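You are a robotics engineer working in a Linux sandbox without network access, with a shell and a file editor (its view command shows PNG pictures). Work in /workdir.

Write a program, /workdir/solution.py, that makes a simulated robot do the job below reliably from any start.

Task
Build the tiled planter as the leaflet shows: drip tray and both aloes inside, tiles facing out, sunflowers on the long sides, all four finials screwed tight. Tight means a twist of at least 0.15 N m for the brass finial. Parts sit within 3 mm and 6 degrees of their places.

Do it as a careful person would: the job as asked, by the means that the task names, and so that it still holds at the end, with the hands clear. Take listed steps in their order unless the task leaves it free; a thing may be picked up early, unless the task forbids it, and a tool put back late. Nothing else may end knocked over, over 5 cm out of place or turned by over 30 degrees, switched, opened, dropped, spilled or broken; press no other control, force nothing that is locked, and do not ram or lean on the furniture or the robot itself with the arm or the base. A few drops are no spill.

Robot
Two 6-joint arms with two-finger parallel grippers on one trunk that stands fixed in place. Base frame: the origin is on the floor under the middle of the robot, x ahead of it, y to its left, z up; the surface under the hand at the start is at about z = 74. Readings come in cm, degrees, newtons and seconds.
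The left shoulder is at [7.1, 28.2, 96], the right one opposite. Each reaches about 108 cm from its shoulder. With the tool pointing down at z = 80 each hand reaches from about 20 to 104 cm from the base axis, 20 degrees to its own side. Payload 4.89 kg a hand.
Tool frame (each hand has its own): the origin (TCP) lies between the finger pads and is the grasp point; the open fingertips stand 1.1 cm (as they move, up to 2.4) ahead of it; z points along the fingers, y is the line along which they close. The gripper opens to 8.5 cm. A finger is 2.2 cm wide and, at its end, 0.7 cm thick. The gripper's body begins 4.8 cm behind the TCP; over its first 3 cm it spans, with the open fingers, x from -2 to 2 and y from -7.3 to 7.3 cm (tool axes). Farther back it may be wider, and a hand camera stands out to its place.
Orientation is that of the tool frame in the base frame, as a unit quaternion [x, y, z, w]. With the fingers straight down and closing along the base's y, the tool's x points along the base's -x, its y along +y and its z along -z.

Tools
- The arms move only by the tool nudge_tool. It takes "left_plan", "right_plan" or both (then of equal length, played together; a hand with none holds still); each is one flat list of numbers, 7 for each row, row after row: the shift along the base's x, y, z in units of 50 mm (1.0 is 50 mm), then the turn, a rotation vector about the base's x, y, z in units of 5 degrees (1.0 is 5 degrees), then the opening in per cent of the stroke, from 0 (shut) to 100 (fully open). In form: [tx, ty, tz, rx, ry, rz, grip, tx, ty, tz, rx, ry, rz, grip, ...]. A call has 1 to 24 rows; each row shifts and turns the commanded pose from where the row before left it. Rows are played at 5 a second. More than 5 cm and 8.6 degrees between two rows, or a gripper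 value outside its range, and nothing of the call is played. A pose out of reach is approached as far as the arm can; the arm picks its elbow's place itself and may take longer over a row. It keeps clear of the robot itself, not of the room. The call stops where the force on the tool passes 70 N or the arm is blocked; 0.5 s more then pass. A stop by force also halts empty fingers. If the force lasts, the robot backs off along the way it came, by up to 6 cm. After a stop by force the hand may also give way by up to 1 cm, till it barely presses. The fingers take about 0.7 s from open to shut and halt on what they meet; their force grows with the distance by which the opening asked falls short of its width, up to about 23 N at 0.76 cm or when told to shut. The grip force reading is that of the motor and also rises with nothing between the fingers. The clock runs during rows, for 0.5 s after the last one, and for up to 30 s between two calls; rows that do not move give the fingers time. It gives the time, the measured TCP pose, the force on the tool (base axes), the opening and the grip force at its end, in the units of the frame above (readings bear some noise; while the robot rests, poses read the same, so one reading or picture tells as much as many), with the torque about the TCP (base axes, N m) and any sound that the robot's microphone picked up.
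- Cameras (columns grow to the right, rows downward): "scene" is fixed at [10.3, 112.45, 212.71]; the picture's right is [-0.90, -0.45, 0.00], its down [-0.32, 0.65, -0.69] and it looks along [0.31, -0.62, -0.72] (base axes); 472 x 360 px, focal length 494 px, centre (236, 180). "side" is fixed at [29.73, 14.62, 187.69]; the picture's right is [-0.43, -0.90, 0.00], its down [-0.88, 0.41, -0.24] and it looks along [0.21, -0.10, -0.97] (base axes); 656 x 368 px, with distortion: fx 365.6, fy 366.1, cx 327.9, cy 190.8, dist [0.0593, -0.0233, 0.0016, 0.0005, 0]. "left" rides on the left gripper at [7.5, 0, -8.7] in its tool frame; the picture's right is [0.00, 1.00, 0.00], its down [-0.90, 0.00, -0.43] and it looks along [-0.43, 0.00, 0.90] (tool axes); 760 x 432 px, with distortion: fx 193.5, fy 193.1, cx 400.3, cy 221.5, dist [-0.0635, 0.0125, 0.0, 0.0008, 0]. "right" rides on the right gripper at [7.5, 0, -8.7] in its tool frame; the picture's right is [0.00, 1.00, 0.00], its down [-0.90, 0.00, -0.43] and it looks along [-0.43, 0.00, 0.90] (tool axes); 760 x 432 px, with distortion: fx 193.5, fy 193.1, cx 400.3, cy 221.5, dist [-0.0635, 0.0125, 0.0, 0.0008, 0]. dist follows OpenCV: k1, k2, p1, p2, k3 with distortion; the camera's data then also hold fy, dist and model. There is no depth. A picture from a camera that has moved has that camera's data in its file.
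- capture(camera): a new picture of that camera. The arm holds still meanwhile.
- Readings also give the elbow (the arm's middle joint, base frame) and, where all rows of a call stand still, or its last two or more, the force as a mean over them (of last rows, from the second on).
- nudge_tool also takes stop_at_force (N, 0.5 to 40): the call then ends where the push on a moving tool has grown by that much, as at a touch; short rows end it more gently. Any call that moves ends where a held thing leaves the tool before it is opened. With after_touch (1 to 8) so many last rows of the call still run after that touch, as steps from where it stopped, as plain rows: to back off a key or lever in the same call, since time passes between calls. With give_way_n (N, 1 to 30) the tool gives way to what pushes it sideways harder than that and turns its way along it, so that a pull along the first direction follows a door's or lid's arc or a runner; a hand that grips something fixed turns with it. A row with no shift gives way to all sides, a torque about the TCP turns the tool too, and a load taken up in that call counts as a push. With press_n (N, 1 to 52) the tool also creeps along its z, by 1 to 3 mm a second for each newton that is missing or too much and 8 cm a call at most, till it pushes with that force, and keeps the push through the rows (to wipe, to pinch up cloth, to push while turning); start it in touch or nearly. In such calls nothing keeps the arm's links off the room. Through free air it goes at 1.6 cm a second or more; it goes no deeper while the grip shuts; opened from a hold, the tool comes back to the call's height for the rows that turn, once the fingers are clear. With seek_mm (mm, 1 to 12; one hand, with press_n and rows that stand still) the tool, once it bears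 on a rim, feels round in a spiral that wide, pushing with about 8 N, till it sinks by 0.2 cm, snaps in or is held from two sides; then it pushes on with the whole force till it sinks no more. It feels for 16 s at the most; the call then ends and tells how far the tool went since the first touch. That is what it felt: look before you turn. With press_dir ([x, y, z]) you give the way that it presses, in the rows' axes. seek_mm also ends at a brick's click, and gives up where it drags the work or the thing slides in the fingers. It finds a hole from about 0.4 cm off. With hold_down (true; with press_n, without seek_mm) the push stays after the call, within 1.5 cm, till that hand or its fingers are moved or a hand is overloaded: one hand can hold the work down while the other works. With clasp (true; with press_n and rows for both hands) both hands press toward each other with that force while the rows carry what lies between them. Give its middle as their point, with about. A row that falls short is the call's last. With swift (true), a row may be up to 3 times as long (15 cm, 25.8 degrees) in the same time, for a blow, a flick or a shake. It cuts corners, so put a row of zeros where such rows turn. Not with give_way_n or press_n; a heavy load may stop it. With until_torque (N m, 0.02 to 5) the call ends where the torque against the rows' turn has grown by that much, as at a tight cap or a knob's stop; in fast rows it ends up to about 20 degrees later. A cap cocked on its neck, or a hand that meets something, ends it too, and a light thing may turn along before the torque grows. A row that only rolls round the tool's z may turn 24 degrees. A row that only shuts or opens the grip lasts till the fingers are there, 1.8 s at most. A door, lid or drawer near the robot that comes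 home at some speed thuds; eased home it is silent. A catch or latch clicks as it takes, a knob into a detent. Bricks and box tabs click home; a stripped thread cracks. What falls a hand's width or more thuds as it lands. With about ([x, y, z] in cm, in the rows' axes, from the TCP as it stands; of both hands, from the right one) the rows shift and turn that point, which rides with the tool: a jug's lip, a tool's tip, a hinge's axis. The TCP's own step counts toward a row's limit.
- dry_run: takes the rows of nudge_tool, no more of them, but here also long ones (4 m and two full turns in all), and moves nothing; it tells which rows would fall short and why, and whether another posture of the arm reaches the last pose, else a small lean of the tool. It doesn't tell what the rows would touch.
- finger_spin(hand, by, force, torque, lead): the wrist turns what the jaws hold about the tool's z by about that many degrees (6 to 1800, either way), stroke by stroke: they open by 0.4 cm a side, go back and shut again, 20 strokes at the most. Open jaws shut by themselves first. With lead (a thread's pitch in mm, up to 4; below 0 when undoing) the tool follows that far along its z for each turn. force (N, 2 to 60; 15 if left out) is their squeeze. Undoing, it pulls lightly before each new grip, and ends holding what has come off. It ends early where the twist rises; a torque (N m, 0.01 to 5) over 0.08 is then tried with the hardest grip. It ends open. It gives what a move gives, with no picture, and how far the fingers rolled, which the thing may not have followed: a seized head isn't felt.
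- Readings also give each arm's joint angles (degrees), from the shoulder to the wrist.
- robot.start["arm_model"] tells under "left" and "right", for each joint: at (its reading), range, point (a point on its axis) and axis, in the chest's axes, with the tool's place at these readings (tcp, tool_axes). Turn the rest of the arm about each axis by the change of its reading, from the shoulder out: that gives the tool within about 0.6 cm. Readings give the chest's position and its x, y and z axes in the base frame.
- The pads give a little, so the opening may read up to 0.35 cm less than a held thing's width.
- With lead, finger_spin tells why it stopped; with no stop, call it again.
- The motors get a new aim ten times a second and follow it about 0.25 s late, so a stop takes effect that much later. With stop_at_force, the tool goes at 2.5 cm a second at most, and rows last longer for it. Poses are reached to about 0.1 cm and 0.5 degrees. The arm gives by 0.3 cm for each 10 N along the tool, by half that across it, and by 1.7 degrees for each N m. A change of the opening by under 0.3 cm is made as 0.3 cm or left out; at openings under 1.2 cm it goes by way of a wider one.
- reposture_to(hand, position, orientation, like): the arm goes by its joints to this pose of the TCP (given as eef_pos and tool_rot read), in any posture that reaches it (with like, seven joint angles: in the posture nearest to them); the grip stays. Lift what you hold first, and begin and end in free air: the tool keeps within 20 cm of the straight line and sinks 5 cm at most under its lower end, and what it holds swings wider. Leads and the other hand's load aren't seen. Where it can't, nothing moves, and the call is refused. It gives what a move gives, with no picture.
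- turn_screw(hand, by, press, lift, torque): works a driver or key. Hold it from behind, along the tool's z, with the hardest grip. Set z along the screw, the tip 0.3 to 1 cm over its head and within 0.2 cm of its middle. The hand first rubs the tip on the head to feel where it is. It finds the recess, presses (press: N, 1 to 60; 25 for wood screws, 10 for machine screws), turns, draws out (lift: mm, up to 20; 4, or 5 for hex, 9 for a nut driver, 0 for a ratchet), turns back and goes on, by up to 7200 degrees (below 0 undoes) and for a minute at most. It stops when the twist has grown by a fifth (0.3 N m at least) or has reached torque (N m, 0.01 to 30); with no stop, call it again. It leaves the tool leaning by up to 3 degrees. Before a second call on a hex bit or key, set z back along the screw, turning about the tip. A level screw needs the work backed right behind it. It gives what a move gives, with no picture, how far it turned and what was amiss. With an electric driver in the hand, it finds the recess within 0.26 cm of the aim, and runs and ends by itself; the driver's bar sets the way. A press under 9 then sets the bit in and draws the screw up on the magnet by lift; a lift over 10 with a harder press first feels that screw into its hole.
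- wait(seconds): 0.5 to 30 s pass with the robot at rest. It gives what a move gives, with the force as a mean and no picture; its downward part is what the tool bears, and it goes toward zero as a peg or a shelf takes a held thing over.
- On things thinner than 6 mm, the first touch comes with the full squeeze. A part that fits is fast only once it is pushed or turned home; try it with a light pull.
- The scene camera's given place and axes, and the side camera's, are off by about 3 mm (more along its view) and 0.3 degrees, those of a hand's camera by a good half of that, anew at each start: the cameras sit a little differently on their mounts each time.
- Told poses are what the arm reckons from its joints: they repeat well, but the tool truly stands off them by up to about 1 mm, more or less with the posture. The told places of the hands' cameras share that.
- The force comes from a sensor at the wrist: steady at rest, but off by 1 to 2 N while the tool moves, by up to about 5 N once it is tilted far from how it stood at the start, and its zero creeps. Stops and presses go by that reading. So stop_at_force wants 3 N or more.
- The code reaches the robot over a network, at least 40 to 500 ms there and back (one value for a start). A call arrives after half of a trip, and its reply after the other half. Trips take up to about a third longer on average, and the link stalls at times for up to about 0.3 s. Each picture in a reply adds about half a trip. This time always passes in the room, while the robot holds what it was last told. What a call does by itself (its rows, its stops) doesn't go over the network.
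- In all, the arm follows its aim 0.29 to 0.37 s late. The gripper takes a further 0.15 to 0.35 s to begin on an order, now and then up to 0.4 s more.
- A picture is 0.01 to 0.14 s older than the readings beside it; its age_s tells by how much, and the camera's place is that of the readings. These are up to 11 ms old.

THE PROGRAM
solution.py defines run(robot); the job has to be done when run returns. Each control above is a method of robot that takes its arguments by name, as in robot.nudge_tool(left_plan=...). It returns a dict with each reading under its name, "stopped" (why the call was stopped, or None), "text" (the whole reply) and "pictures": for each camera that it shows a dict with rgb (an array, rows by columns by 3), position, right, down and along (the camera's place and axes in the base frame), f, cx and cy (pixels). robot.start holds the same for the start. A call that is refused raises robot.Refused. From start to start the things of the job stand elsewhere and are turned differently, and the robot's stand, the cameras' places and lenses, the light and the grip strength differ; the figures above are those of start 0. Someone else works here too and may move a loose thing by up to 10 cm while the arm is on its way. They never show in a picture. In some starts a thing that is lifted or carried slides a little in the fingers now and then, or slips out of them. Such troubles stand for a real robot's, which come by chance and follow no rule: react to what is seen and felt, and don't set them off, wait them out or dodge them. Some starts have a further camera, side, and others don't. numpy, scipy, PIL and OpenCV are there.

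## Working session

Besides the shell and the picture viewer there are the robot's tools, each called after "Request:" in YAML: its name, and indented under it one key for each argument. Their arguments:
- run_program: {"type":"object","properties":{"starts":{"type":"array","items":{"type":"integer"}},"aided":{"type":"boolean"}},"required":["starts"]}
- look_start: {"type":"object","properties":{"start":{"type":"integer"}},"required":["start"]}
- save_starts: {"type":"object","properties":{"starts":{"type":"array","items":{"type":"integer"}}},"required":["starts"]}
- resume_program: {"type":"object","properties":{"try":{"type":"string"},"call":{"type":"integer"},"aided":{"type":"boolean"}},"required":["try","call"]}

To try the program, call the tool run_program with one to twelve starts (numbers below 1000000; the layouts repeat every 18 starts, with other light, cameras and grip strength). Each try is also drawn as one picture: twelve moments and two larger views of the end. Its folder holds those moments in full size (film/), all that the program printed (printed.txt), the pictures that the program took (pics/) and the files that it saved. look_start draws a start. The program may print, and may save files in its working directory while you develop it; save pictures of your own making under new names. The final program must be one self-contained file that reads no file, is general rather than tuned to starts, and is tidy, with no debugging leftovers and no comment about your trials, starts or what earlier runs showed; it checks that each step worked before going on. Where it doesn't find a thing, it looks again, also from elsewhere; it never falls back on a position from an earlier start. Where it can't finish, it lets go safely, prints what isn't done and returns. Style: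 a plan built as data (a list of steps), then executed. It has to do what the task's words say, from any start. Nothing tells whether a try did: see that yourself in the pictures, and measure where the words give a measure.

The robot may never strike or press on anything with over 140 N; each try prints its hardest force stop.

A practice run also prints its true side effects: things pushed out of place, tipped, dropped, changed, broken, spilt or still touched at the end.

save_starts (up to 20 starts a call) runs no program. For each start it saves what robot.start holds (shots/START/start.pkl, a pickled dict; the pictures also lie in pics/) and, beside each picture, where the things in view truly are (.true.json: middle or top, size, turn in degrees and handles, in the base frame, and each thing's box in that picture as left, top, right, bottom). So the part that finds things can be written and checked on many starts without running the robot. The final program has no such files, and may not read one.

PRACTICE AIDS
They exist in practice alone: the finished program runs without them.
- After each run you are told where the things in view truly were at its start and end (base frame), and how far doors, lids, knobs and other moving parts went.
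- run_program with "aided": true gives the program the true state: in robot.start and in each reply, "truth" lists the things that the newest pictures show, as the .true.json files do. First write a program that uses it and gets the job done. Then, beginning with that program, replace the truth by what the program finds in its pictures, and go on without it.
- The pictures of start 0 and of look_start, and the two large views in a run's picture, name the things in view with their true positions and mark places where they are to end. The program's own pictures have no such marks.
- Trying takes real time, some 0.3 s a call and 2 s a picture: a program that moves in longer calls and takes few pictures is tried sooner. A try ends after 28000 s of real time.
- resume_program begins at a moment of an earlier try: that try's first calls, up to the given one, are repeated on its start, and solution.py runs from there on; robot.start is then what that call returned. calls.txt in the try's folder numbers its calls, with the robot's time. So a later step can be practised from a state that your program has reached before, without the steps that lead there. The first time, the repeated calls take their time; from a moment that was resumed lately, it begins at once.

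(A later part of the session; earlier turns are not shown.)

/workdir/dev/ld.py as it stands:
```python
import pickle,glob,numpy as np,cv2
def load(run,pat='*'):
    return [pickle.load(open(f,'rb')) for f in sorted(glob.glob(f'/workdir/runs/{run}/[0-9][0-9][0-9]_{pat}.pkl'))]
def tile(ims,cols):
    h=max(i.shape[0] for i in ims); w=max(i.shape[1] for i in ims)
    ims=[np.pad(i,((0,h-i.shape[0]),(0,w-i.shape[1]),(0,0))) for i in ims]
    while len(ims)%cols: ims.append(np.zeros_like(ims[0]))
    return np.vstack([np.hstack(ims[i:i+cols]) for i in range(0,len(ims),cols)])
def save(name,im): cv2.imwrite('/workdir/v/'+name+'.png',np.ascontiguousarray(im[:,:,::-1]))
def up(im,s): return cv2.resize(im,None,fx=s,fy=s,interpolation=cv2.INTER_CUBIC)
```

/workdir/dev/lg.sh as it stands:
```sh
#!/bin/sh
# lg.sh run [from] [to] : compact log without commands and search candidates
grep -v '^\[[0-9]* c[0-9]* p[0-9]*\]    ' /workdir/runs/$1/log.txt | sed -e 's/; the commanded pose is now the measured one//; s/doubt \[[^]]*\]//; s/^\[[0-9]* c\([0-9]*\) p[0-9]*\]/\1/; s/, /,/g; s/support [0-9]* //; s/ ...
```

```bash
cd /workdir && cat src/50_planning.py && cat src/20_parts.py
```

```text
# ---------------------------------------------------------------------------------------------
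# Planning: the hands come and go from above, so a map of heights tells what is in their way
# ---------------------------------------------------------------------------------------------

MAX_LEAN = 57.0
MARGIN_COSTS = {0.05: 6.0, 0.2: 3.0, 0.5: 1.2, 1.0: 0.0}
TRAVEL_MARGIN, SLIP_ROOM, CRUISE = 1.5, 1.0, 14.0
PICK_RISE = 9.0
SLIDE_HEIGHT = 0.6


def approach_opening(grasp):
    return round(min(grasp.width + max(1.7, 0.4 * grasp.width), STROKE), 1)


def release_opening(grasp):
    return round(np.clip(1.19 * grasp.width, 1.3, STROKE), 1)


def taut(values):
    """A string drawn tight over the values."""
    values = np.array(values, float)
    for _ in range(len(values) ** 2):
        values[1:-1] = np.maximum(values[1:-1], (values[:-2] + values[2:]) / 2)
    return values


class Terrain:
    """The heights of some bodies and of the table's clutter."""

    STEP = CELL / 2

    def __init__(self, tabletop, bodies):
        self.origin, self.wall = tabletop.origin, tabletop.wall
        self.heights = tabletop.clutter.repeat(2, 0).repeat(2, 1)
        self.widened = {}
        for body in bodies:
            for solid in body.shape.solids:
                self._add(solid, body.pose)

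    def cells(self, points, pool=1):
        cells = ((points[..., :2] - self.origin) / self.STEP + 0.5).astype(int)
        return np.moveaxis(np.clip(cells, 0, np.subtract(self.heights.shape, 1)) // pool, -1, 0)

    def _add(self, solid, pose):
        rows, columns = (np.arange(min(n), max(n) + 1) for n in self.cells(apply(pose, solid.corners)))
        planes = solid.planes @ inverse(pose)
        slopes = np.where(abs(planes[:, 2]) < 1e-3, 1e-3, planes[:, 2])
        spots = self.origin + lattice(rows, columns) * self.STEP
        levels = -(spots @ planes[:, :2].T + planes[:, 3]) / slopes
        top = levels[:, slopes > 0].min(1)
        top[top < levels[:, slopes < 0].max(1)] = 0
        patch = self.heights[rows[0]:rows[-1] + 1, columns[0]:columns[-1] + 1]
        patch[:] = np.maximum(patch, top.reshape(patch.shape))

    def shortfall(self, points, margin):
        """How much higher each row of points must be to keep a margin from everything."""
        pool = max(1, int(margin))
        if margin not in self.widened:
            size = 2 * int(round(margin / self.STEP / pool)) + 1
            coarse = ndimage.maximum_filter(self.heights, pool, origin=-(pool // 2))[::pool, ::pool]
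            wide = cv2.dilate(coarse, cv2.getStructuringElement(cv2.MORPH_ELLIPSE, (size, size)))
            self.widened[margin] = np.maximum(wide + 0.7 * min(margin, 1.5), TABLE + 0.06)
        return (self.widened[margin][tuple(self.cells(points, pool))] - points[..., 2]).max(-1)

    def hindrance(self, posture, tools):
        """For an arm's links and its hand's housing: the shortfall, and the reach into the wall."""
        housing = apply_each(tools, HOUSING.skin[::4])
        shortfall = np.maximum(self.shortfall(posture.links - LINK_RADIUS * UP, LINK_RADIUS),
                               self.shortfall(housing - 0.5 * UP, TRAVEL_MARGIN))
        rightmost = np.minimum(posture.links[..., 1].min(1) - LINK_RADIUS, housing[..., 1].min(1) - 4)
        return shortfall, self.wall - rightmost

    def is_free(self, shape, poses, margin):
        """Whether a shape has room on the table at each of some poses."""
        points = apply_each(np.array(poses), shape.skin)
        points[..., 2] = TABLE + 0.1
        return self.shortfall(points, margin) < 0


class Place(Body):
    """Where a thing is to go. It is guided over the last `entry` of its way down, it is let go at
    a height within the range `drop`, as the hand has room, and the hand leans by `lean` at most."""

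    def __init__(self, kind, pose, carrier=None, entry=0.0, drop=(0, 0), lean=MAX_LEAN, seat=None):
        super().__init__(kind.shape, pose, carrier)
        self.kind, self.entry, self.drop, self.lean, self.seat = kind, entry, drop, lean, seat


# How an arm can hold a thing at some pose: `hand` is the tool's pose in the thing's axes.
Option = namedtuple("Option", "cost arm grasp hand drop")

# One pick and place.
Leg = namedtuple("Leg", "cost pick place")


class Planner:
    """Knows where the things are, and works out how to move them."""

    def __init__(self, arms):
        self.arms = arms
        self.things = []
        self.tabletop = None
        self.overview = {}
        self.reserved = []
        self.pending = None

    def of_kind(self, kind):
        return [thing for thing in self.things if thing.kind is kind]

    @property
    def base(self):
        return self.of_kind(BASE)[0]

    def standing(self, without=()):
        loads = [arm.load for arm in self.arms]
        return [thing for thing in self.things if thing not in without and thing not in loads]

    def riders(self, carrier):
        return [thing for thing in self.things if thing.carrier is carrier]

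    def terrain(self, without=()):
        return Terrain(self.tabletop, self.standing(without))

    def other(self, arm):
        return next(other for other in self.arms if other is not arm)

    def comfort(self, arm, tools, terrain, rise):
        """The cost of an arm's posture at tool poses and up to `rise` above; inf where impossible."""
        low, high = arm.posture(tools), arm.posture(raised(tools, rise))
        shortfall, overhang = terrain.hindrance(low, tools)
        idle = self.other(arm)
        parked = np.vstack([idle.posture(idle.home).links[0], apply(idle.home, HOUSING.skin[::40]),
                            apply(idle.home, gripper(STROKE).corners),
                            idle.shoulder + lattice([10], [0, 14 * idle.side], [-5, 5, 15])])
        apart = cKDTree(parked).query(high.links)[0].min(1)
        cost = (np.maximum(high.stretch - 76, 0) / 2 + np.maximum(24 - apart, 0) / 3
                + (low.roll / 130) ** 2)
        usable = low.possible & high.possible & (shortfall < 0) & (overhang < 0) & (apart > 14)
        return np.where(usable, cost, np.inf)

    def options(self, place, terrain, opening, rise, grasps=None, arms=None):
        """The best way for each arm and each grasp to hold a thing at a place."""
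        options, (least, most) = {}, place.drop
        for number, grasp in enumerate(grasps or place.kind.grasps):
            hands = np.array(place.kind.turns) @ grasp.pose
            hands = hands[lean_of(place.pose @ hands) < place.lean]
            if not len(hands) or (place.seat and grasp.rough):
                continue
            tools = place.pose @ hands
            comforts = {arm: self.comfort(arm, tools, terrain, rise) for arm in arms or self.arms}
            usable = np.isfinite(np.min(list(comforts.values()), axis=0))
            points = apply_each(tools[usable], gripper(opening(grasp)).skin)
            costs, drops = np.full(len(tools), np.inf), np.zeros(len(tools))
            for margin, penalty in MARGIN_COSTS.items():
                drop = np.full(len(tools), np.inf)
                drop[usable] = np.maximum(terrain.shortfall(points, margin), least)
                cost = np.where(drop <= most, penalty + 4 * (drop - least), np.inf)
                drops[cost < costs] = drop[cost < costs]
                costs = np.minimum(costs, cost)
            costs += grasp.cost + lean_of(tools) / 15 + 2 * np.maximum(-tools[:, 2, 0], 0)
            for arm, comfort in comforts.items():
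                best = np.argmin(costs + comfort)
                if np.isfinite(costs[best] + comfort[best]):
                    options[arm, number] = Option(costs[best] + comfort[best], arm, grasp,
                                                  hands[best], drops[best])
        return options

    def picks(self, thing, terrain):
        """The ways to pick a thing up; those that have failed, and their arms, count as worse."""
        options = self.options(Place(thing.kind, thing.pose), terrain, approach_opening, PICK_RISE)
        return {key: option._replace(cost=option.cost + sum(
            1.5 + 4 * (failed.grasp is option.grasp) for failed in thing.failures
            if failed.arm is option.arm)) for key, option in options.items()}

    def stations(self, thing, goal, terrain):
        """Free places to set a thing down on its way to a goal, the handiest first."""
        kind = thing.kind
        upright = stance_of(thing).pose[2, 2] > 0.9
        stances = [stance for stance in kind.stances[:2] if stance.pose[2, 2] > 0.9 or not upright]
        if kind is TILE:
            stances = stances[1:]
            yield from self.empty_slots(thing)
        spots = lattice(np.arange(42, 96, 2.0), np.arange(-52, 54, 2.0), [TABLE + 0.1])
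        crowding = sum(terrain.shortfall(spots[:, None], margin) > 0 for margin in (4.0, 6.0, 9.0))
        effort = (0.5 * np.linalg.norm(spots - thing.middle, axis=1) + 9 * crowding
                  + 0.5 * np.linalg.norm(spots - goal.middle, axis=1))
        effort[(terrain.shortfall(spots[:, None], 3.0) > 0) | (self.tabletop.room(spots) < 4)] = np.inf
        while np.isfinite(effort).any():
            spot = spots[effort.argmin()]
            effort[np.linalg.norm(spots - spot, axis=1) < 5] = np.inf
            for stance in stances:
                for yaw in np.arange(0, max(stance.period, 1), 90):
                    place = Place(kind, resting(*spot[:2], yaw_of(goal.pose) + yaw, stance))
                    if (self.tabletop.room(place.corners).min() > 2
                            and terrain.is_free(kind.shape, [place.pose], 2.0)[0]
                            and not self.intrudes(place, self.reserved)):
                        yield place

    def empty_slots(self, tile):
        for rack in self.of_kind(RACK):
            for x in SLOTS:
                for yaw in (90, -90):
                    place = Place(TILE, placed(x, 0, RACK_FLOOR, yaw), rack, entry=1.8)
                    if all(np.linalg.norm(other.middle - place.middle) > 2.5
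                           for other in self.of_kind(TILE) if other is not tile):
                        yield place

    @staticmethod
    def join(picks, place, puts):
        """The cheapest leg to a place, given the options at both ends."""
        legs = [Leg(picks[key].cost + puts[key].cost, picks[key], place) for key in picks if key in puts]
        return min(legs, key=lambda leg: leg.cost, default=Leg(np.inf, None, place))

    @staticmethod
    def sweep(start, goal, count=9):
        """The poses of a thing that slides evenly from start to goal."""
        way, twist = goal[:3, 3] - start[:3, 3], rotation_vector(goal @ inverse(start))
        return [shift(*share * way) @ about(start[:3, 3], turn(*share * twist)) @ start
                for share in np.linspace(0, 1, count)]

    def direct(self, thing, goal):
        terrain = self.terrain([thing])
        puts = self.options(goal, terrain, release_opening, goal.entry + 2)
        return self.join(self.picks(thing, terrain), goal, puts)

    def route(self, thing, goal, detour=False):
        """The first leg of the way to a goal; with `detour` the way must lead over a station."""
        terrain = self.terrain([thing])
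        picks = self.picks(thing, terrain)
        puts = self.options(goal, terrain, release_opening, goal.entry + 2)
        direct = self.join(picks, goal, puts)
        if not picks or not puts or (direct.pick and not detour) or thing is self.base:
            return direct
        firsts, lasts, routes = [], [], []
        for count, station in zip(range(120), self.stations(thing, goal, terrain)):
            options = self.options(station, terrain, approach_opening, PICK_RISE)
            first = self.join(picks, station, options)
            last = self.join(options, goal, puts)
            firsts += [(first, options)] if first.pick else []
            lasts += [(station, options, last.cost)] if last.pick else []
            if first.pick and last.pick:
                routes.append(first._replace(cost=first.cost + last.cost + 0.05 * count))
            if len(routes) > 3:
                break
        routes = routes or [
            first._replace(cost=first.cost + self.join(options, station, others).cost + cost + 0.1 * rank)
            for rank, (first, options) in enumerate(firsts[:30]) for station, others, cost in lasts[:10]]
        return min((leg for leg in routes if np.isfinite(leg.cost)), key=lambda leg: leg.cost,
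                   default=Leg(np.inf, None, goal))

    @staticmethod
    def gaps(body, poses):
        """How far a body is, seen from above, from the base at each of some poses."""
        hull = cv2.convexHull(np.float32(body.corners[:, :2]))[:, 0]
        hull = cv2.approxPolyDP(hull, 0.15, True)[:, 0]
        rim = np.vstack([np.linspace(a, b, 2 + int(np.linalg.norm(b - a) / 1.5))
                         for a, b in zip(hull, np.roll(hull, 1, 0))])
        poses = np.reshape(poses, (-1, 4, 4))
        local = (rim - poses[:, None, :2, 3]) @ poses[:, :2, :2]
        beyond = abs(local) - BASE.shape.corners[:, :2].max(0)
        return np.linalg.norm(np.maximum(beyond, 0), axis=-1).min(1)

    def intrudes(self, body, sweep):
        """Whether a body is in the way of the base, which slides along `sweep` to be built on."""
        gaps = self.gaps(body, sweep)
        return len(gaps) and (gaps.min() < 0.9 or gaps[-1] < (6.0 if body.kind is FINIAL else 1.3))

    def site(self):
        """Where to build: the hand by the rack must reach all rods, and the other the middle."""
        base, rack = self.base, self.of_kind(RACK)[0]
        near, far = sorted(self.arms, key=lambda arm: np.linalg.norm(arm.shoulder - rack.middle))
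        steps = lattice(*[np.arange(-24, 24.1, 1.5)] * 2, np.arange(-90, 91, 10))
        poses = np.tile(np.eye(4), (len(steps), 1, 1))
        poses[:, :3, :3] = Rotation.from_euler("z", steps[:, 2:] + yaw_of(base.pose), True).as_matrix()
        poses[:, :3, 3] = np.r_[base.pose[:2, 3], TABLE] + steps * (1, 1, 0)
        rods = np.array([(x, y, ROD_TOP + POST_HEIGHT + 1) for x, y in RODS])
        usable = ((near.slack(apply_each(poses, rods)).min(1) > 0.5)
                  & (far.slack(poses[:, :3, 3] + 20 * UP) > 0.5)
                  & (self.tabletop.room(apply_each(poses, BASE.shape.corners[:8])).min(1) > 2))
        for thing in self.of_kind(RACK) + self.of_kind(LEAFLET):
            usable[usable] = self.gaps(thing, poses[usable]) > 1.3
        efforts = np.hypot(*steps.T[:2]) + abs(steps[:, 2]) / 12 + 8 * steps.any(1)
        movable = [thing for thing in self.things
                   if thing.kind not in (BASE, RACK, LEAFLET, TILE)]
        prices = {thing: (4 if thing.kind is FINIAL else 7 + thing.shape.radius)
                  if self.picks(thing, self.terrain([thing])) else 100 for thing in movable}
        for thing in movable:
            efforts[usable] += prices[thing] * (self.gaps(thing, poses[usable]) < 1.3) * 0.99
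        best = np.inf, [base.pose]
        for index in np.flatnonzero(usable)[np.argsort(efforts[usable])][:400]:
            sweep = self.sweep(base.pose, poses[index])
            cost = (np.hypot(*steps[index, :2]) + abs(steps[index, 2]) / 12 + 8 * steps[index].any()
                    + sum(prices.get(thing, np.inf) for thing in self.standing([base])
                          if self.intrudes(thing, sweep)))
            best = min(best, (cost, sweep), key=lambda entry: entry[0])
            if efforts[index] > best[0]:
                break
        note(f"site {show(base.pose)} -> {show(best[1][-1])} cost {best[0]:.1f}")  # dev
        return best[1]

    def way(self, arm, goal, terrain, opening):
        """Poses from above where the arm is to above a goal, clear of everything. Away from its
        ends the way also clears any part that may have been moved since it was seen."""
        tools = arm.path(arm.aim, goal, 1.5)
        ends = np.linalg.norm(tools[:, None, :2, 3] - tools[[0, -1], :2, 3], axis=-1).min(1)
        floor = TABLE + np.minimum(TRAVEL_MARGIN + 1.2 * ends, CRUISE)
        points = np.vstack([gripper(round(max(width, arm.opening * bool(arm.load)), 1)).skin[::2]
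                            for width in (arm.opening, opening)])
        if arm.load:
            load = apply(arm.load.offset, arm.load.shape.skin)
            points = np.vstack([points, load, load - SLIP_ROOM * goal[2, :3]])
        points = np.vstack([points, [0, 0, fingertip(opening)]])
        for window in (3, 1, 1, 1):
            posture = arm.posture(tools)
            shortfall, overhang = terrain.hindrance(posture, tools)
            tools[1:-1, :3, 3] += (taut(np.maximum(overhang, 0))[:, None] * Y - posture.ahead
                                   * taut(np.maximum(posture.stretch - MAX_STRETCH, 0))[:, None])[1:-1]
            moved = apply_each(tools, points)
            shortfall = np.max([shortfall, terrain.shortfall(moved, TRAVEL_MARGIN),
                                TABLE + TRAVEL_MARGIN - moved[..., 2].min(1)], axis=0)
            needed = np.maximum(ndimage.maximum_filter1d(tools[:, 2, 3] + shortfall, window),
                                tools[:, 2, 3] + floor - moved[..., 2].min(1))
            tools[:, 2, 3] = taut(np.maximum(needed, tools[:, 2, 3]))
        return tools
# ---------------------------------------------------------------------------------------------
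# The gripper, in the tool's axes
# ---------------------------------------------------------------------------------------------

STROKE = 8.53
PAD_HALF_WIDTH = 1.1
SIDES = (-1, 1)


def finger_joint(opening):
    """The y and z of the joint that carries a finger."""
    y = 5.02 - (STROKE - opening) / 2
    return y, np.sqrt(5.75 ** 2 - (y - 1.32) ** 2) - 7.75


def fingertip(opening):
    return finger_joint(opening)[1] + 4.45


@functools.lru_cache(maxsize=100)
def gripper(opening):
    (y, z), tip, gap = finger_joint(opening), fingertip(opening), opening / 2
    outer = 6.0 + 1.4 * (opening / STROKE) ** 0.6
    knuckle = [(y - 0.6, z + 0.5), (y + 0.6, z + 0.9), (y + 2.5, z - 0.2), (outer, -6.5),
               (outer, -9.4), (0.7, -9.4), (0.7, -7.75)]
    solids = [box(span(2), span(3.5), (-9.5, -4.8), False)]
    for side in SIDES:
        solids += [box(span(PAD_HALF_WIDTH), band(side, gap, gap + 0.7), (tip - 3.75, tip), False),
                   box(span(1.2), band(side, gap + 0.6, gap + 1.3), (z, tip - 0.6), False),
                   Solid([(x, side * v, w) for x in span(2) for v, w in knuckle], False)]
    return Shape(solids)


HOUSING = Shape([turned([(3.9, -9.4), (4.6, -14), (4.6, -28)], sides=12, drawn=False),
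                 box((3.0, 9.7), span(1.4), (-11.6, -8.1), False),
                 box((-5.7, -3.0), span(2), (-12.4, -8.1), False)])


# ---------------------------------------------------------------------------------------------
# The parts: origin in the middle of the foot, z up
# ---------------------------------------------------------------------------------------------

TABLE = 74.0
ROD_X, ROD_Y = 9.15, 4.573
PLATE_TOP, SILL_TOP, MIDDLE_ROD_TOP, ROD_TOP = 1.83, 2.32, 10.74, 12.3
TRAY_FLOOR, TRAY_HEIGHT = 0.37, 1.62
POST_HEIGHT, TILE_HEIGHT, FRAME_HEIGHT = 8.2, 7.6, 1.1
TILE_HALF_WIDTH, TILE_HALF_DEPTH = 3.77, 0.34
RACK_FLOOR = 0.8
LEAFLET_HALF_WIDTH = 21.1
SLOTS = (-10, -6, -2, 2, 6, 10)
RODS = [(i * ROD_X, j * ROD_Y) for i in (-1, 0, 1) for j in SIDES]
CORNER_RODS = [(x, y) for x, y in RODS if x]

# A way to rest on the table. `cue` is what gives the part away from above at these `heights`;
# turns by `period` look alike, and the fit is started from `starts` turns within it.
Stance = namedtuple("Stance", "pose cue heights period starts", defaults=(1,))

# The tool's pose in the part's axes. A `rough` grasp serves to carry the part, not to build it in.
Grasp = namedtuple("Grasp", "pose width cost rough")

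# `turns` are the poses that map the part onto itself.
Kind = namedtuple("Kind", "name shape stances turns grasps", defaults=((np.eye(4),), ()))


def pinches(point, closing, width, depths, cost=0.0, rough=False):
    """Grasps from above at a point; `depths` gives for each lean its distance ahead of the TCP."""
    grasps = []
    for lean, depth in depths.items():
        for side in SIDES:
            for tilt in {lean, -lean}:
                pose = np.eye(4)
                along = apply(turn(*closing * tilt), -UP)
                pose[:3, :3] = np.c_[np.cross(side * closing, along), side * closing, along]
                pose[:3, 3] = point - depth * along
                grasps.append(Grasp(pose, width, cost, rough))
    return grasps


def biting(bite, width, leans):
    """Depths at which the lowest corner of the pads comes `bite` below the grasped point."""
    return {lean: fingertip(width) - (bite - PAD_HALF_WIDTH * np.sin(np.radians(lean)))
            / np.cos(np.radians(lean)) for lean in leans}


def spun(count):
    return [turn(z=360 * k / count) for k in range(count)]


def about(point, pose):
    return shift(*point) @ pose @ shift(*-np.asarray(point, float))


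def base_kind():
    solids = [box(span(11.44), span(6.88), (0.55, 1.02)),
              box(span(10.67), span(6.1), (PLATE_TOP - 0.3, PLATE_TOP)),
              box(span(10.4), span(5.8), (0.0, PLATE_TOP - 0.3), False)]
    sill = PLATE_TOP, SILL_TOP
    for j in SIDES:
        solids += [box(span(3.25, i * ROD_X / 2), span(0.93, j * ROD_Y), sill) for i in SIDES]
        solids += [box(span(0.93, j * ROD_X), span(3.25), sill)]
    solids += [turned([(0.26, PLATE_TOP), (0.26, ROD_TOP if x else MIDDLE_ROD_TOP)], x, y, 12)
               for x, y in RODS]
    grasps = [grasp for j in SIDES for grasp in pinches(
        (0, j * ROD_Y, 9.0), Y, 0.52, dict.fromkeys((0, 12, 24), 0.5))]
    return Kind("base", Shape(solids), [Stance(np.eye(4), "edges", (0.9, 1.8, 2.2), 180)],
                grasps=grasps)


def tray_kind():
    solids = [box(span(7.9), band(k, 2.98, 3.21), (0, TRAY_HEIGHT)) for k in SIDES]
    solids += [box(band(k, 7.67, 7.9), span(2.98), (0, TRAY_HEIGHT)) for k in SIDES]
    solids += [box(span(0.16, k * x), span(2.98), (0.15, 1.4)) for k in SIDES for x in (2.03, 7.14)]
    solids += [box(span(0.18), span(1.46), (0.15, 3.4)),
               box(span(7.67), span(2.98), (0, TRAY_FLOOR), False)]
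    return Kind("tray", Shape(solids), [Stance(np.eye(4), "zinc", (0.3,), 180)], spun(2),
                pinches((0, 0, 2.4), X, 0.41, biting(1.1, 0.41, (0, 12, 24))))


def aloe_kind():
    shape = Shape([turned([(2.0, 0), (2.58, 5.45)]), turned([(2.8, 5.45), (2.8, 6.65)]),
                   turned([(2.15, 6.65), (2.15, 9.8), (1.2, 11.7), (0.4, 12.85)], 0, 0, 12, False)],
                  [(ring(2.28, 6.65), UP)])
    lying = shift(-3.5, 0, 2.0) @ turn(y=82.5)
    return Kind("aloe", shape, [Stance(np.eye(4), "plant", (1.0, 3.5, 6.0), 0),
                                Stance(lying, "plant", (2.6,), 360)], spun(24),
                pinches((0, 0, 5.9), X, 5.6, {31: 1.4, 38: 1.4, 48: 1.2}))


def post_kind():
    tall = 0, POST_HEIGHT
    solids = [box(span(0.72), span(0.72), tall)]
    solids += [box(band(i, 0.44, 1.18), band(j, 0.44, 1.18), tall) for i in SIDES for j in SIDES]
    shape = Shape(solids, [(ring(0.467, POST_HEIGHT, sides=4), UP)])
    flip = about((0, 0, POST_HEIGHT / 2), turn(x=180))
    lying = shift(-POST_HEIGHT / 2, 0, 1.18) @ turn(y=90)
    grasps = pinches((0, 0, 7.0), X, 2.4, biting(1.0, 2.4, (0, 12, 24, 34)))
    grasps += pinches((0, 0, 6.0), X, 2.4, {45: 2.1}, cost=2)
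    grasps += pinches((0, 0, POST_HEIGHT / 2), X, 2.4, {90: 1.5}, cost=2)
    return Kind("post", shape, [Stance(np.eye(4), "walnut", (1.5, 4.0, 6.5), 90, 3),
                                Stance(lying, "walnut", (1.5,), 180)],
                spun(4) + [flip @ pose for pose in spun(4)], grasps)


# Pinches at a post's top that turn it square; those off its middle keep clear of the tiles.
SQUARING = [grasp for y in (-1.7, 0, 1.7) for grasp in pinches(
    (0, y, POST_HEIGHT), X, 2.4, biting(0.9, 2.4, (0, 12, 24)), cost=4 * abs(y))]


def tile_kind():
    """The painted face looks along -y."""
    shape = Shape([box(span(TILE_HALF_WIDTH), span(TILE_HALF_DEPTH), (0, TILE_HEIGHT))])
    lying = shift(0, -TILE_HEIGHT / 2, TILE_HALF_DEPTH) @ turn(x=-90)
    width = 2 * TILE_HALF_WIDTH
    grasps = pinches((0, 0, 6.35), X, width, dict.fromkeys((0, 12, 24), fingertip(width)))
    grasps += pinches((0, 0, 6.0), X, width, {45: 2.35}, cost=3, rough=True)
    grasps += pinches((0, 0, 7.2), Y, 0.68, biting(0.85, 0.68, (0, 10, 20)), cost=1, rough=True)
    return Kind("tile", shape, [Stance(shift(z=RACK_FLOOR), "cream", (8.3,), 180),
                                Stance(lying, "edges", (0.6,), 90)],
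                [about((0, 0, TILE_HEIGHT / 2), turn(y=90 * k)) for k in range(4)], grasps)


def frame_kind():
    tall = 0, FRAME_HEIGHT
    solids = [box(span(10.54), band(k, 3.3, 5.83), tall) for k in SIDES]
    solids += [box(xs, span(3.3), tall) for xs in (span(1.1), (8.03, 10.24), (-10.24, -8.03))]
    shape = Shape(solids, [(ring(0.32, FRAME_HEIGHT, x, y, 12), UP) for x, y in RODS])
    grasps = pinches((0, 0, 0.6), X, 2.2, biting(0.4, 2.2, (0, 12, 22)))
    for y in (-1.7, 1.7):
        grasps += pinches((0, y, 0.6), X, 2.2, biting(0.4, 2.2, (17, 23, 28)), cost=1)
    return Kind("frame", shape, [Stance(np.eye(4), "edges", (1.0,), 180)], spun(2), grasps)


COLLAR = 1.05


def finial_kind():
    shape = Shape([turned([(0.98, 0), (0.98, 0.22)], sides=16),
                   turned([(0.7, 0.22), (0.7, 0.56)], sides=8, drawn=False),
                   turned([(1.24, 0.56), (1.24, 1.55)], sides=16),
                   turned([(1.1, 1.55), (0.97, 2.3), (0.48, 2.95), (0.08, 3.13)], sides=16)])
    lying = shift(-1.4, 0, 1.225) @ turn(y=90)
    tipped = turn(y=110) @ shift(z=-1.4)
    tipped = raised(tipped, -apply(tipped, shape.corners)[:, 2].min())
    grasps = pinches((0, 0, COLLAR), X, 2.48, {0: 1.55, 35: 2.08, 45: 2.08, 55: 2.08})
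    grasps += pinches((0, 0, COLLAR), X, 2.48, {70: 1.8, 90: 1.5, 110: 1.8}, cost=1)
    stances = [Stance(lying, "brass", (1.2,), 360, 10), Stance(np.eye(4), "brass", (1.2,), 0),
               Stance(tipped, "brass", (1.2,), 360, 10)]
    return Kind("finial", shape, stances, spun(12), grasps)


def rack_kind():
    solids = [box(span(12), span(3.46), (0, RACK_FLOOR))]
    solids += [box(span(0.295, x + k * 0.725), span(3.46), (RACK_FLOOR, 2.6))
               for x in SLOTS for k in SIDES]
    return Kind("rack", Shape(solids), [Stance(np.eye(4), "edges", (0.7, 2.5), 180)])


def leaflet_kind():
    page = np.array([(0, -1, 0), (0, 1, 0), (14.8, 1, 26.4), (14.8, -1, 26.4)])
    page[:, 1] *= LEAFLET_HALF_WIDTH
    wedge = Solid(np.vstack([page, page * (1, 1, 0)]), drawn=False)
    return Kind("leaflet", Shape([wedge], [(page, unit([-26.4, 0, 14.8]))]), [])


BASE, TRAY, ALOE, POST = base_kind(), tray_kind(), aloe_kind(), post_kind()
TILE, FRAME, FINIAL = tile_kind(), frame_kind(), finial_kind()
RACK, LEAFLET = rack_kind(), leaflet_kind()

# The parts and their numbers, the most conspicuous first.
INVENTORY = [(BASE, 1), (TRAY, 1), (ALOE, 2), (TILE, 6), (POST, 6), (FRAME, 1), (FINIAL, 4)]


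class Thing(Body):
    """A thing of some kind. Once it is built in, `seat` is the place in the base that it fills."""

    def __init__(self, kind, pose):
        super().__init__(kind.shape, pose)
        self.kind = kind
        self.motif = None
        self.seat = None
        self.lost, self.misplaced = False, False
        self.failures = []

    @property
    def name(self):
        return f"{self.motif} {self.kind.name}" if self.motif else self.kind.name
```

```bash
cd /workdir && cat src/40_arm.py && cat dev/lib.py && dev/lg.sh 018_start54 1 500 | tail -40
```

```text
# ---------------------------------------------------------------------------------------------
# The arms
# ---------------------------------------------------------------------------------------------

UPPER_ARM, FOREARM, WRIST_OFFSET, WRIST, HAND = 42.5, 39.2, 13.33, 10.0, 24.2
MAX_STRETCH, MAX_ROLL = 80.7, 168.0
LINK_RADIUS = 6.0
DOWN = turn(y=180)
ROW_SHIFT, ROW_TURN, ROWS_PER_CALL = 3.5, 8.0, 24
TOUCH, PUSH = 3.5, 8.0


class Setback(Exception):
    """A step has gone wrong in a way that a new attempt may mend."""


TROUBLES = Setback, ArithmeticError, LookupError, ValueError


def pointing(x, y, z, yaw=0.0):
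    """A tool pose with the fingers down. At a yaw of 0 the camera is on the robot's side."""
    return placed(x, y, z, yaw) @ DOWN


def lean_of(poses):
    return angle_between(poses[..., :3, 2], -UP)


def yaw_and_tilt(pose):
    """Splits a tool's attitude into a turn about the vertical and one about the tool's x and y."""
    below = -pose[2, :3]
    tilt = unit(np.cross(below, UP)) * angle_between(below, UP)
    return yaw_of(pose @ turn(*-tilt) @ DOWN), tilt


class Posture:
    """How an arm stands, elbow up, for each of some tool poses."""

    def __init__(self, shoulder, poses):
        poses = np.reshape(poses, (-1, 4, 4))
        along = poses[:, :3, 2]
        wrist = poses[:, :3, 3] - HAND * along - shoulder
        aside = np.arcsin(np.minimum(WRIST_OFFSET / np.hypot(*wrist.T[:2]), 1))
        heading = np.arctan2(wrist[:, 1], wrist[:, 0]) + np.sign(shoulder[1]) * aside
        self.ahead = np.c_[np.cos(heading), np.sin(heading), 0 * heading]
        axis = unit(np.cross(along, np.cross(UP, self.ahead)))
        pivot = wrist - WRIST * axis
        far, high = np.sum(pivot * self.ahead, 1), pivot[:, 2]
        self.stretch = np.hypot(far, high)
        bend = (UPPER_ARM ** 2 + self.stretch ** 2 - FOREARM ** 2) / (2 * UPPER_ARM * self.stretch)
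        rise = np.arctan2(high, far) + np.arccos(np.clip(bend, -1, 1))
        elbow = UPPER_ARM * (np.cos(rise)[:, None] * self.ahead + np.sin(rise)[:, None] * UP)
        cuff = far[:, None] * self.ahead + high[:, None] * UP
        self.roll = np.degrees(np.arctan2(np.sum(np.cross(axis, poses[:, :3, 0]) * along, 1),
                                          -np.sum(axis * poses[:, :3, 0], 1)))
        joints = wrist - 3 * along, wrist, pivot + 5 * axis, pivot, cuff, elbow
        self.links = shoulder + np.concatenate(
            [np.linspace(a, b, 4, axis=1) for a, b in zip(joints, joints[1:])], axis=1)
        self.possible = ((self.stretch < MAX_STRETCH) & (abs(self.roll) < MAX_ROLL)
                         & (pivot[:, 0] > 18))


class Link:
    """The line to the robot, with its latest readings."""

    def __init__(self, robot):
        self.robot, self.readings = robot, robot.start

    def call(self, control, **arguments):
        try:
            reply = getattr(self.robot, control)(**arguments)
        except self.robot.Refused as refusal:
            raise Setback(f"the robot refused a call ({refusal})") from None
        _STATE["calls"] += 1  # dev
        _STATE["truth"] = reply.get("truth") or _STATE.get("truth")  # dev
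        self.readings = {**self.readings, **reply}
        return reply


class Arm:
    """One arm. `aim` is the pose last commanded, and `mount` corrects its camera's told pose."""

    def __init__(self, link, name):
        self.link, self.name = link, name
        start = link.readings
        self.shoulder = np.add(start["chest position"], start["arm_model"][name]["point"][0])
        self.side = np.sign(self.shoulder[1])
        self.aim, self.grip = self.pose, self.opening
        self.home = pointing(46, 40 * self.side + 3, 108)
        self.mount = np.eye(4)
        self.load, self.grasp = None, None

    def reading(self, name):
        return np.array(self.link.readings[f"{self.name}_{name}"])

    @property
    def pose(self):
        pose = shift(*self.reading("eef_pos"))
        pose[:3, :3] = Rotation.from_quat(self.reading("tool_rot")).as_matrix()
        return pose

    @property
    def opening(self):
        return float(np.clip(self.reading("opening"), 0, STROKE))

    @property
    def fingers(self):
        return Body(gripper(round(self.opening, 1)), self.pose)

    def posture(self, poses):
        return Posture(self.shoulder, poses)

    def slack(self, points):
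        """How much farther out than the points the hand could stand with its fingers down."""
        way = points - self.shoulder
        far = np.sqrt(np.maximum(MAX_STRETCH ** 2 - (way[..., 2] + HAND) ** 2, 0))
        return np.hypot(far + WRIST, WRIST_OFFSET) - np.linalg.norm(way[..., :2], axis=-1)

    def path(self, start, goal, step=ROW_SHIFT):
        """Poses from start to goal. The tilt changes evenly, so a load isn't tipped on the way."""
        (yaw, tilt), (end_yaw, end_tilt) = yaw_and_tilt(start), yaw_and_tilt(goal)
        roll = np.diff(self.posture([start, goal]).roll)[0]
        swing = roll + wrap(end_yaw - yaw - roll)
        way = goal[:3, 3] - start[:3, 3]
        turning = np.hypot(swing, np.linalg.norm(end_tilt - tilt))
        count = 1 + int(max(np.linalg.norm(way) / step, turning / (0.85 * ROW_TURN)))
        return np.array([placed(*start[:3, 3] + share * way, yaw + share * swing) @ DOWN
                         @ turn(*tilt + share * (end_tilt - tilt))
                         for share in np.linspace(0, 1, count + 1)])

    def command(self, control, **arguments):
        """Runs a control, and returns why it was stopped, if it was."""
        stopped = self.link.call(control, **arguments)["stopped"]
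        error = inverse(self.aim) @ self.pose
        error = np.r_[error[:3, 3], rotation_vector(error)]
        close = np.linalg.norm(error[:3]) < 0.25 and np.linalg.norm(error[3:]) < 0.8
        plain = control == "nudge_tool" and "press_n" not in arguments
        self.aim = nudged(self.aim, 0.35 * error) if close and plain and not stopped else self.pose
        if control == "finger_spin":
            self.grip = self.opening
        note(f"    {self.name} {control[:5]} {[k[:5] for k in arguments if 'plan' not in k]} t{self.link.readings['time']} {show(self.pose)} o{self.opening} F{self.reading('ft_force').tolist()} M{self.reading('moment').tolist()} {(stopped or '').split(';')[0][:110]} {[x for x in self.link.readings['text'].split(chr(10)) if not x.startswith(('left_', 'right_', 'chest', 'time', 'stop', 'left j', 'right j'))] or ''} {_dev_truth(self.load) if self.load else ''}", 3)  # dev
        return stopped

    def play(self, poses, **options):
        """Runs through poses and rests for a row; returns why it was stopped, if it was."""
        goal, poses = poses[-1], [*poses, poses[-1]]
        while poses:
            rows = []
            while poses and len(rows) < 7 * ROWS_PER_CALL:
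                way = poses[0][:3, 3] - self.aim[:3, 3]
                twist = rotation_vector(poses[0] @ inverse(self.aim))
                excess = max(np.linalg.norm(way) / (1.3 * ROW_SHIFT), np.linalg.norm(twist) / ROW_TURN)
                if excess > 1:
                    way, twist = way / np.ceil(excess), twist / np.ceil(excess)
                else:
                    poses.pop(0)
                rows += [*way / 5, *twist / 5, 100 * self.grip / STROKE]
                place = self.aim[:3, 3] + way
                self.aim = turn(*twist) @ self.aim
                self.aim[:3, 3] = place
            stopped = self.command("nudge_tool", **{f"{self.name}_plan": list(map(float, rows))},
                                   **options)
            if stopped:
                return stopped
        error = inverse(goal) @ self.pose
        short = np.linalg.norm(error[:3, 3]) > 0.6 or np.linalg.norm(rotation_vector(error)) > 2.5
        return "it fell short of its aim" if short else None

    def glide(self, goal, step=ROW_SHIFT, **options):
        return self.play(self.path(self.aim, goal, step)[1:], **options)

    def settle(self, goal):
        """Goes to a pose close by, and takes up what is left of the way."""
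        for _ in range(3):
            error = inverse(goal) @ self.pose
            if np.linalg.norm(error[:2, 3]) < 0.045 and np.linalg.norm(rotation_vector(error)) < 0.25:
                return
            if self.glide(goal, 0.5, stop_at_force=TOUCH):
                raise Setback(f"the {self.name} hand met something")

    def lower(self, goal, careful, force):
        """Goes down till it touches, slowly over the last `careful` cm; returns the height left."""
        slow = raised(goal, min(careful, max(self.aim[2, 3] - goal[2, 3], 0)))
        self.play([*self.path(self.aim, slow, 0.5)[1:], *self.path(slow, goal, 0.15)[1:]],
                  stop_at_force=force)
        return self.pose[2, 3] - goal[2, 3]

    def set_grip(self, opening):
        self.grip = min(opening, STROKE)
        self.play([self.aim])

    def picture(self):
        _STATE["pics"] += 1  # dev
        return self.link.call("capture", camera=self.name)["pictures"][self.name]
import sys,time,glob,json; sys.path.insert(0,'/workdir/dev')
from ld import *
for _f in sorted(glob.glob('/workdir/src/*.py')): exec(compile(open(_f).read(),_f,'exec'))
def tool(r,h=None):
    h=h or r['cam']; T=shift(*r['read'][h+'_eef_pos']); T[:3,:3]=Rotation.from_quat(r['read'][h+'_tool_rot']).as_matrix(); return T
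def views(run,pat,mount=None):
    vs=[]
    for r in load(run,pat):
        v=View(r['pic'],mount,[Body(gripper(round(r['read'][r['cam']+'_opening'],1)),tool(r))]); v.cam=r["cam"]; v.rgb=r["pic"]["rgb"]; vs.append(v)
    return vs
def rname(i): return ('011_start%d' if i<9 else '012_start%d')%i
def truth(i):
    t={}
    for f in glob.glob(f'/workdir/shots/{i}/pics/*.true.json'):
        for o in json.load(open(f))['things']: t[(o['name'],tuple(o['centre']))]=o
    return list(t.values())
def draw(v,bodies,S=4,pad=15,others=(),crop=True):
    tr=[Trace(b,v,2,[o for o in others if o is not b]) for b in bodies]; px=np.vstack([t.pixels for t in tr])
    if not len(px): return np.zeros((8,8,3),np.uint8)
    lo=np.maximum(px.min(0)-pad,0).astype(int); hi=(px.max(0)+pad).astype(int)
    if not crop: lo=np.array([0,0]); hi=np.array([760,432])
    im=up(v.rgb[lo[1]:hi[1],lo[0]:hi[0]],S)
    for p in px: cv2.circle(im,tuple(np.round(((p-lo+.5)*S-.5)*8).astype(int)),5,(0,255,255),-1,cv2.LINE_AA,3)
    return im
import pickle as _pk
from PIL import Image as _Im
class _FakeArm:
    def __init__(s,name,read,rec):
        s.name=name; s.read=read; s.aim,s.grip,s.mount=rec[:3]; s.load=None; s.grasp=None
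    @property
    def pose(s):
        T=shift(*s.read[s.name+'_eef_pos']); T[:3,:3]=Rotation.from_quat(s.read[s.name+'_tool_rot']).as_matrix(); return T
    @property
    def opening(s): return float(np.clip(s.read[s.name+'_opening'],0,STROKE))
    @property
    def fingers(s): return Body(gripper(round(s.opening, 1)), s.pose)
def look(run,n):
    """returns (builder-like, arm, view, dump) for look n of a run"""
    d=_pk.load(open(f'/workdir/runs/{run}/look{n:04d}.pkl','rb'))
    fs=sorted(glob.glob(f'/workdir/runs/{run}/pics/*_{d["cam"]}.png'))
    told,focal,centre,lens=d['view']
    best=None
    for f in fs:
        j=json.load(open(f[:-4]+'.json')); e=np.linalg.norm(np.array(j['position'])-told[:3,3])+1e-4*abs(int(f.split('/')[-1].split('_')[0])-n)
        if best is None or e<best[0]: best=(e,f)
    rgb=np.array(_Im.open(best[1]).convert('RGB'))
    arms=[_FakeArm(nm,d['read'],r) for nm,r in zip(('left','right'),d['arms'])]
    b=Builder(arms); _dev_load(b,d)
    arm=arms[d['cam']=='right']
    pic={'rgb':rgb,'right':told[:3,0],'down':told[:3,1],'along':told[:3,2],'position':told[:3,3],'f':focal[0],'fy':focal[1],'cx':centre[0]+.5,'cy':centre[1]+.5,'dist':lens}
    o=arms[d["cam"]!="right"]; v=View(pic,arm.mount,[arm.fingers,o.fingers,Body(HOUSING,o.pose)]); v.file=best[1]; v.rgb=rgb
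    _STATE['truth']=d.get('truth')
    return b,arm,v,d
436   grasp opening 2.48 of 2.48 err [0.02,-0.03,-0.03][-0.1,0,0.2] F [-0.5  1.8  1.5]
441 take finial [50.0,-10.0,74.0][0,0,90.0] right lean 0 cost 0.0 to [73.1,-11.98,85.78][0,0,90.0]
445   refit finial [49.94,-9.75,74.0][0,0,90.0] moved [0.25,0.06,0][0,0,0] score 0.68 [] 
445 take finial [49.94,-9.75,74.0][0,0,90.0] right lean 0 cost 0.0 to [73.1,-11.98,85.78][0,0,90.0]
447   refit finial [49.92,-9.75,74.0][0,0,90.0] moved [0,0.02,0][0,0,0] score 0.72 [] 
449   grasp opening 2.48 of 2.48 err [0.01,0.04,0.11][-0.1,0.1,0.3] F [ 0.  -0.4  0.4]
452   base [68.55,-2.83,74.0][0,0,89.8] moved [0,-0.01,0][0,0,-0.1] z 0.13 score 0.73 TRUTH d[0.05,0.17,0.05] yaw -0 tilt 0/0
456   insert finial left 0.52 lateral [-0.01 -0.02] F [ 0.8 -0.3  0.2] 
457   seek stopped in row 4 (right hand): it sank and bears again,or is held from two sides lateral [ 0.14 -0.22 -0.01]
458   insert finial left -0.01 lateral [ 0.14 -0.22] F [ 0.2 -0.4  2.9] 
459   spin None z 14.08
460   spin None z 13.94
461   spin None z 13.75
462   spin the twist at the wrist rose to the torque asked for z 13.74
463 TWIST the twist at the wrist rose to the torque asked formean force: [0.7,-0.21,0.26]
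right_moment: [0.03,0.1,-0.02]
right_opening: 3.64
right_gripper_force: 0.0
right_joint angles: [13.4,39.4,0,76.0,114.9,90.0,34.6]
right_elbow: [32.11,-35.09,128.8]
chest position: [-0.01,0.01,95.99]
chest axes: [[1.0,0,0],[0,1.0,0],[0,0,1.0]]
fingers rolled: 0.0
strokes: 2
stopped: the twist at the wrist rose to the torque asked for
467   base [68.55,-2.82,74.0][0,0,89.8] moved [0.01,0,0][0,0,0] z 0.12 score 0.66 TRUTH d[0.05,0.18,0.05] yaw -0 tilt 0/0
467   misfit finial [-0.1,-0.03,0.06][-0.4,0.1,0] score [0.59,0.55,0.3,0.31] 
467 SETBACK screw on finial 1 of 4: the finial did not come tight 
467 take finial [73.09,-11.98,85.13][0,0,89.8] right lean 0 cost 1.2 to [73.09,-11.98,85.78][0,0,89.8]
469   refit finial [73.17,-12.04,85.13][0,0,89.8] moved [-0.06,-0.08,0][0,0,0] score 0.62 [] 
469   refit finial [71.34,-13.16,75.68][-30.9,106.7,21.6] moved [-1.19,1.74,-9.45][54.6,99.4,-38.2] score 0.80 [0.62,0.66,0.8] 
469 SETBACK screw on finial 1 of 4: there is no way to bring the finial to its place 
469 SETBACK screw on finial 1 of 4: there is no way to bring the finial to its place 
469 SETBACK screw on finial 1 of 4: there is no way to bring the finial to its place 
469 SETBACK screw on finial 1 of 4: there is no way to bring the finial to its place 
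469 SETBACK screw on finial 1 of 4: there is no way to bring the finial to its place 
469 SETBACK screw on finial 1 of 4: there is no way to bring the finial to its place 
469 SETBACK screw on finial 1 of 4: there is no way to bring the finial to its place 
469 SETBACK screw on finial 1 of 4: there is no way to bring the finial to its place 
469 SETBACK screw on finial 1 of 4: there is no way to bring the finial to its place 
```

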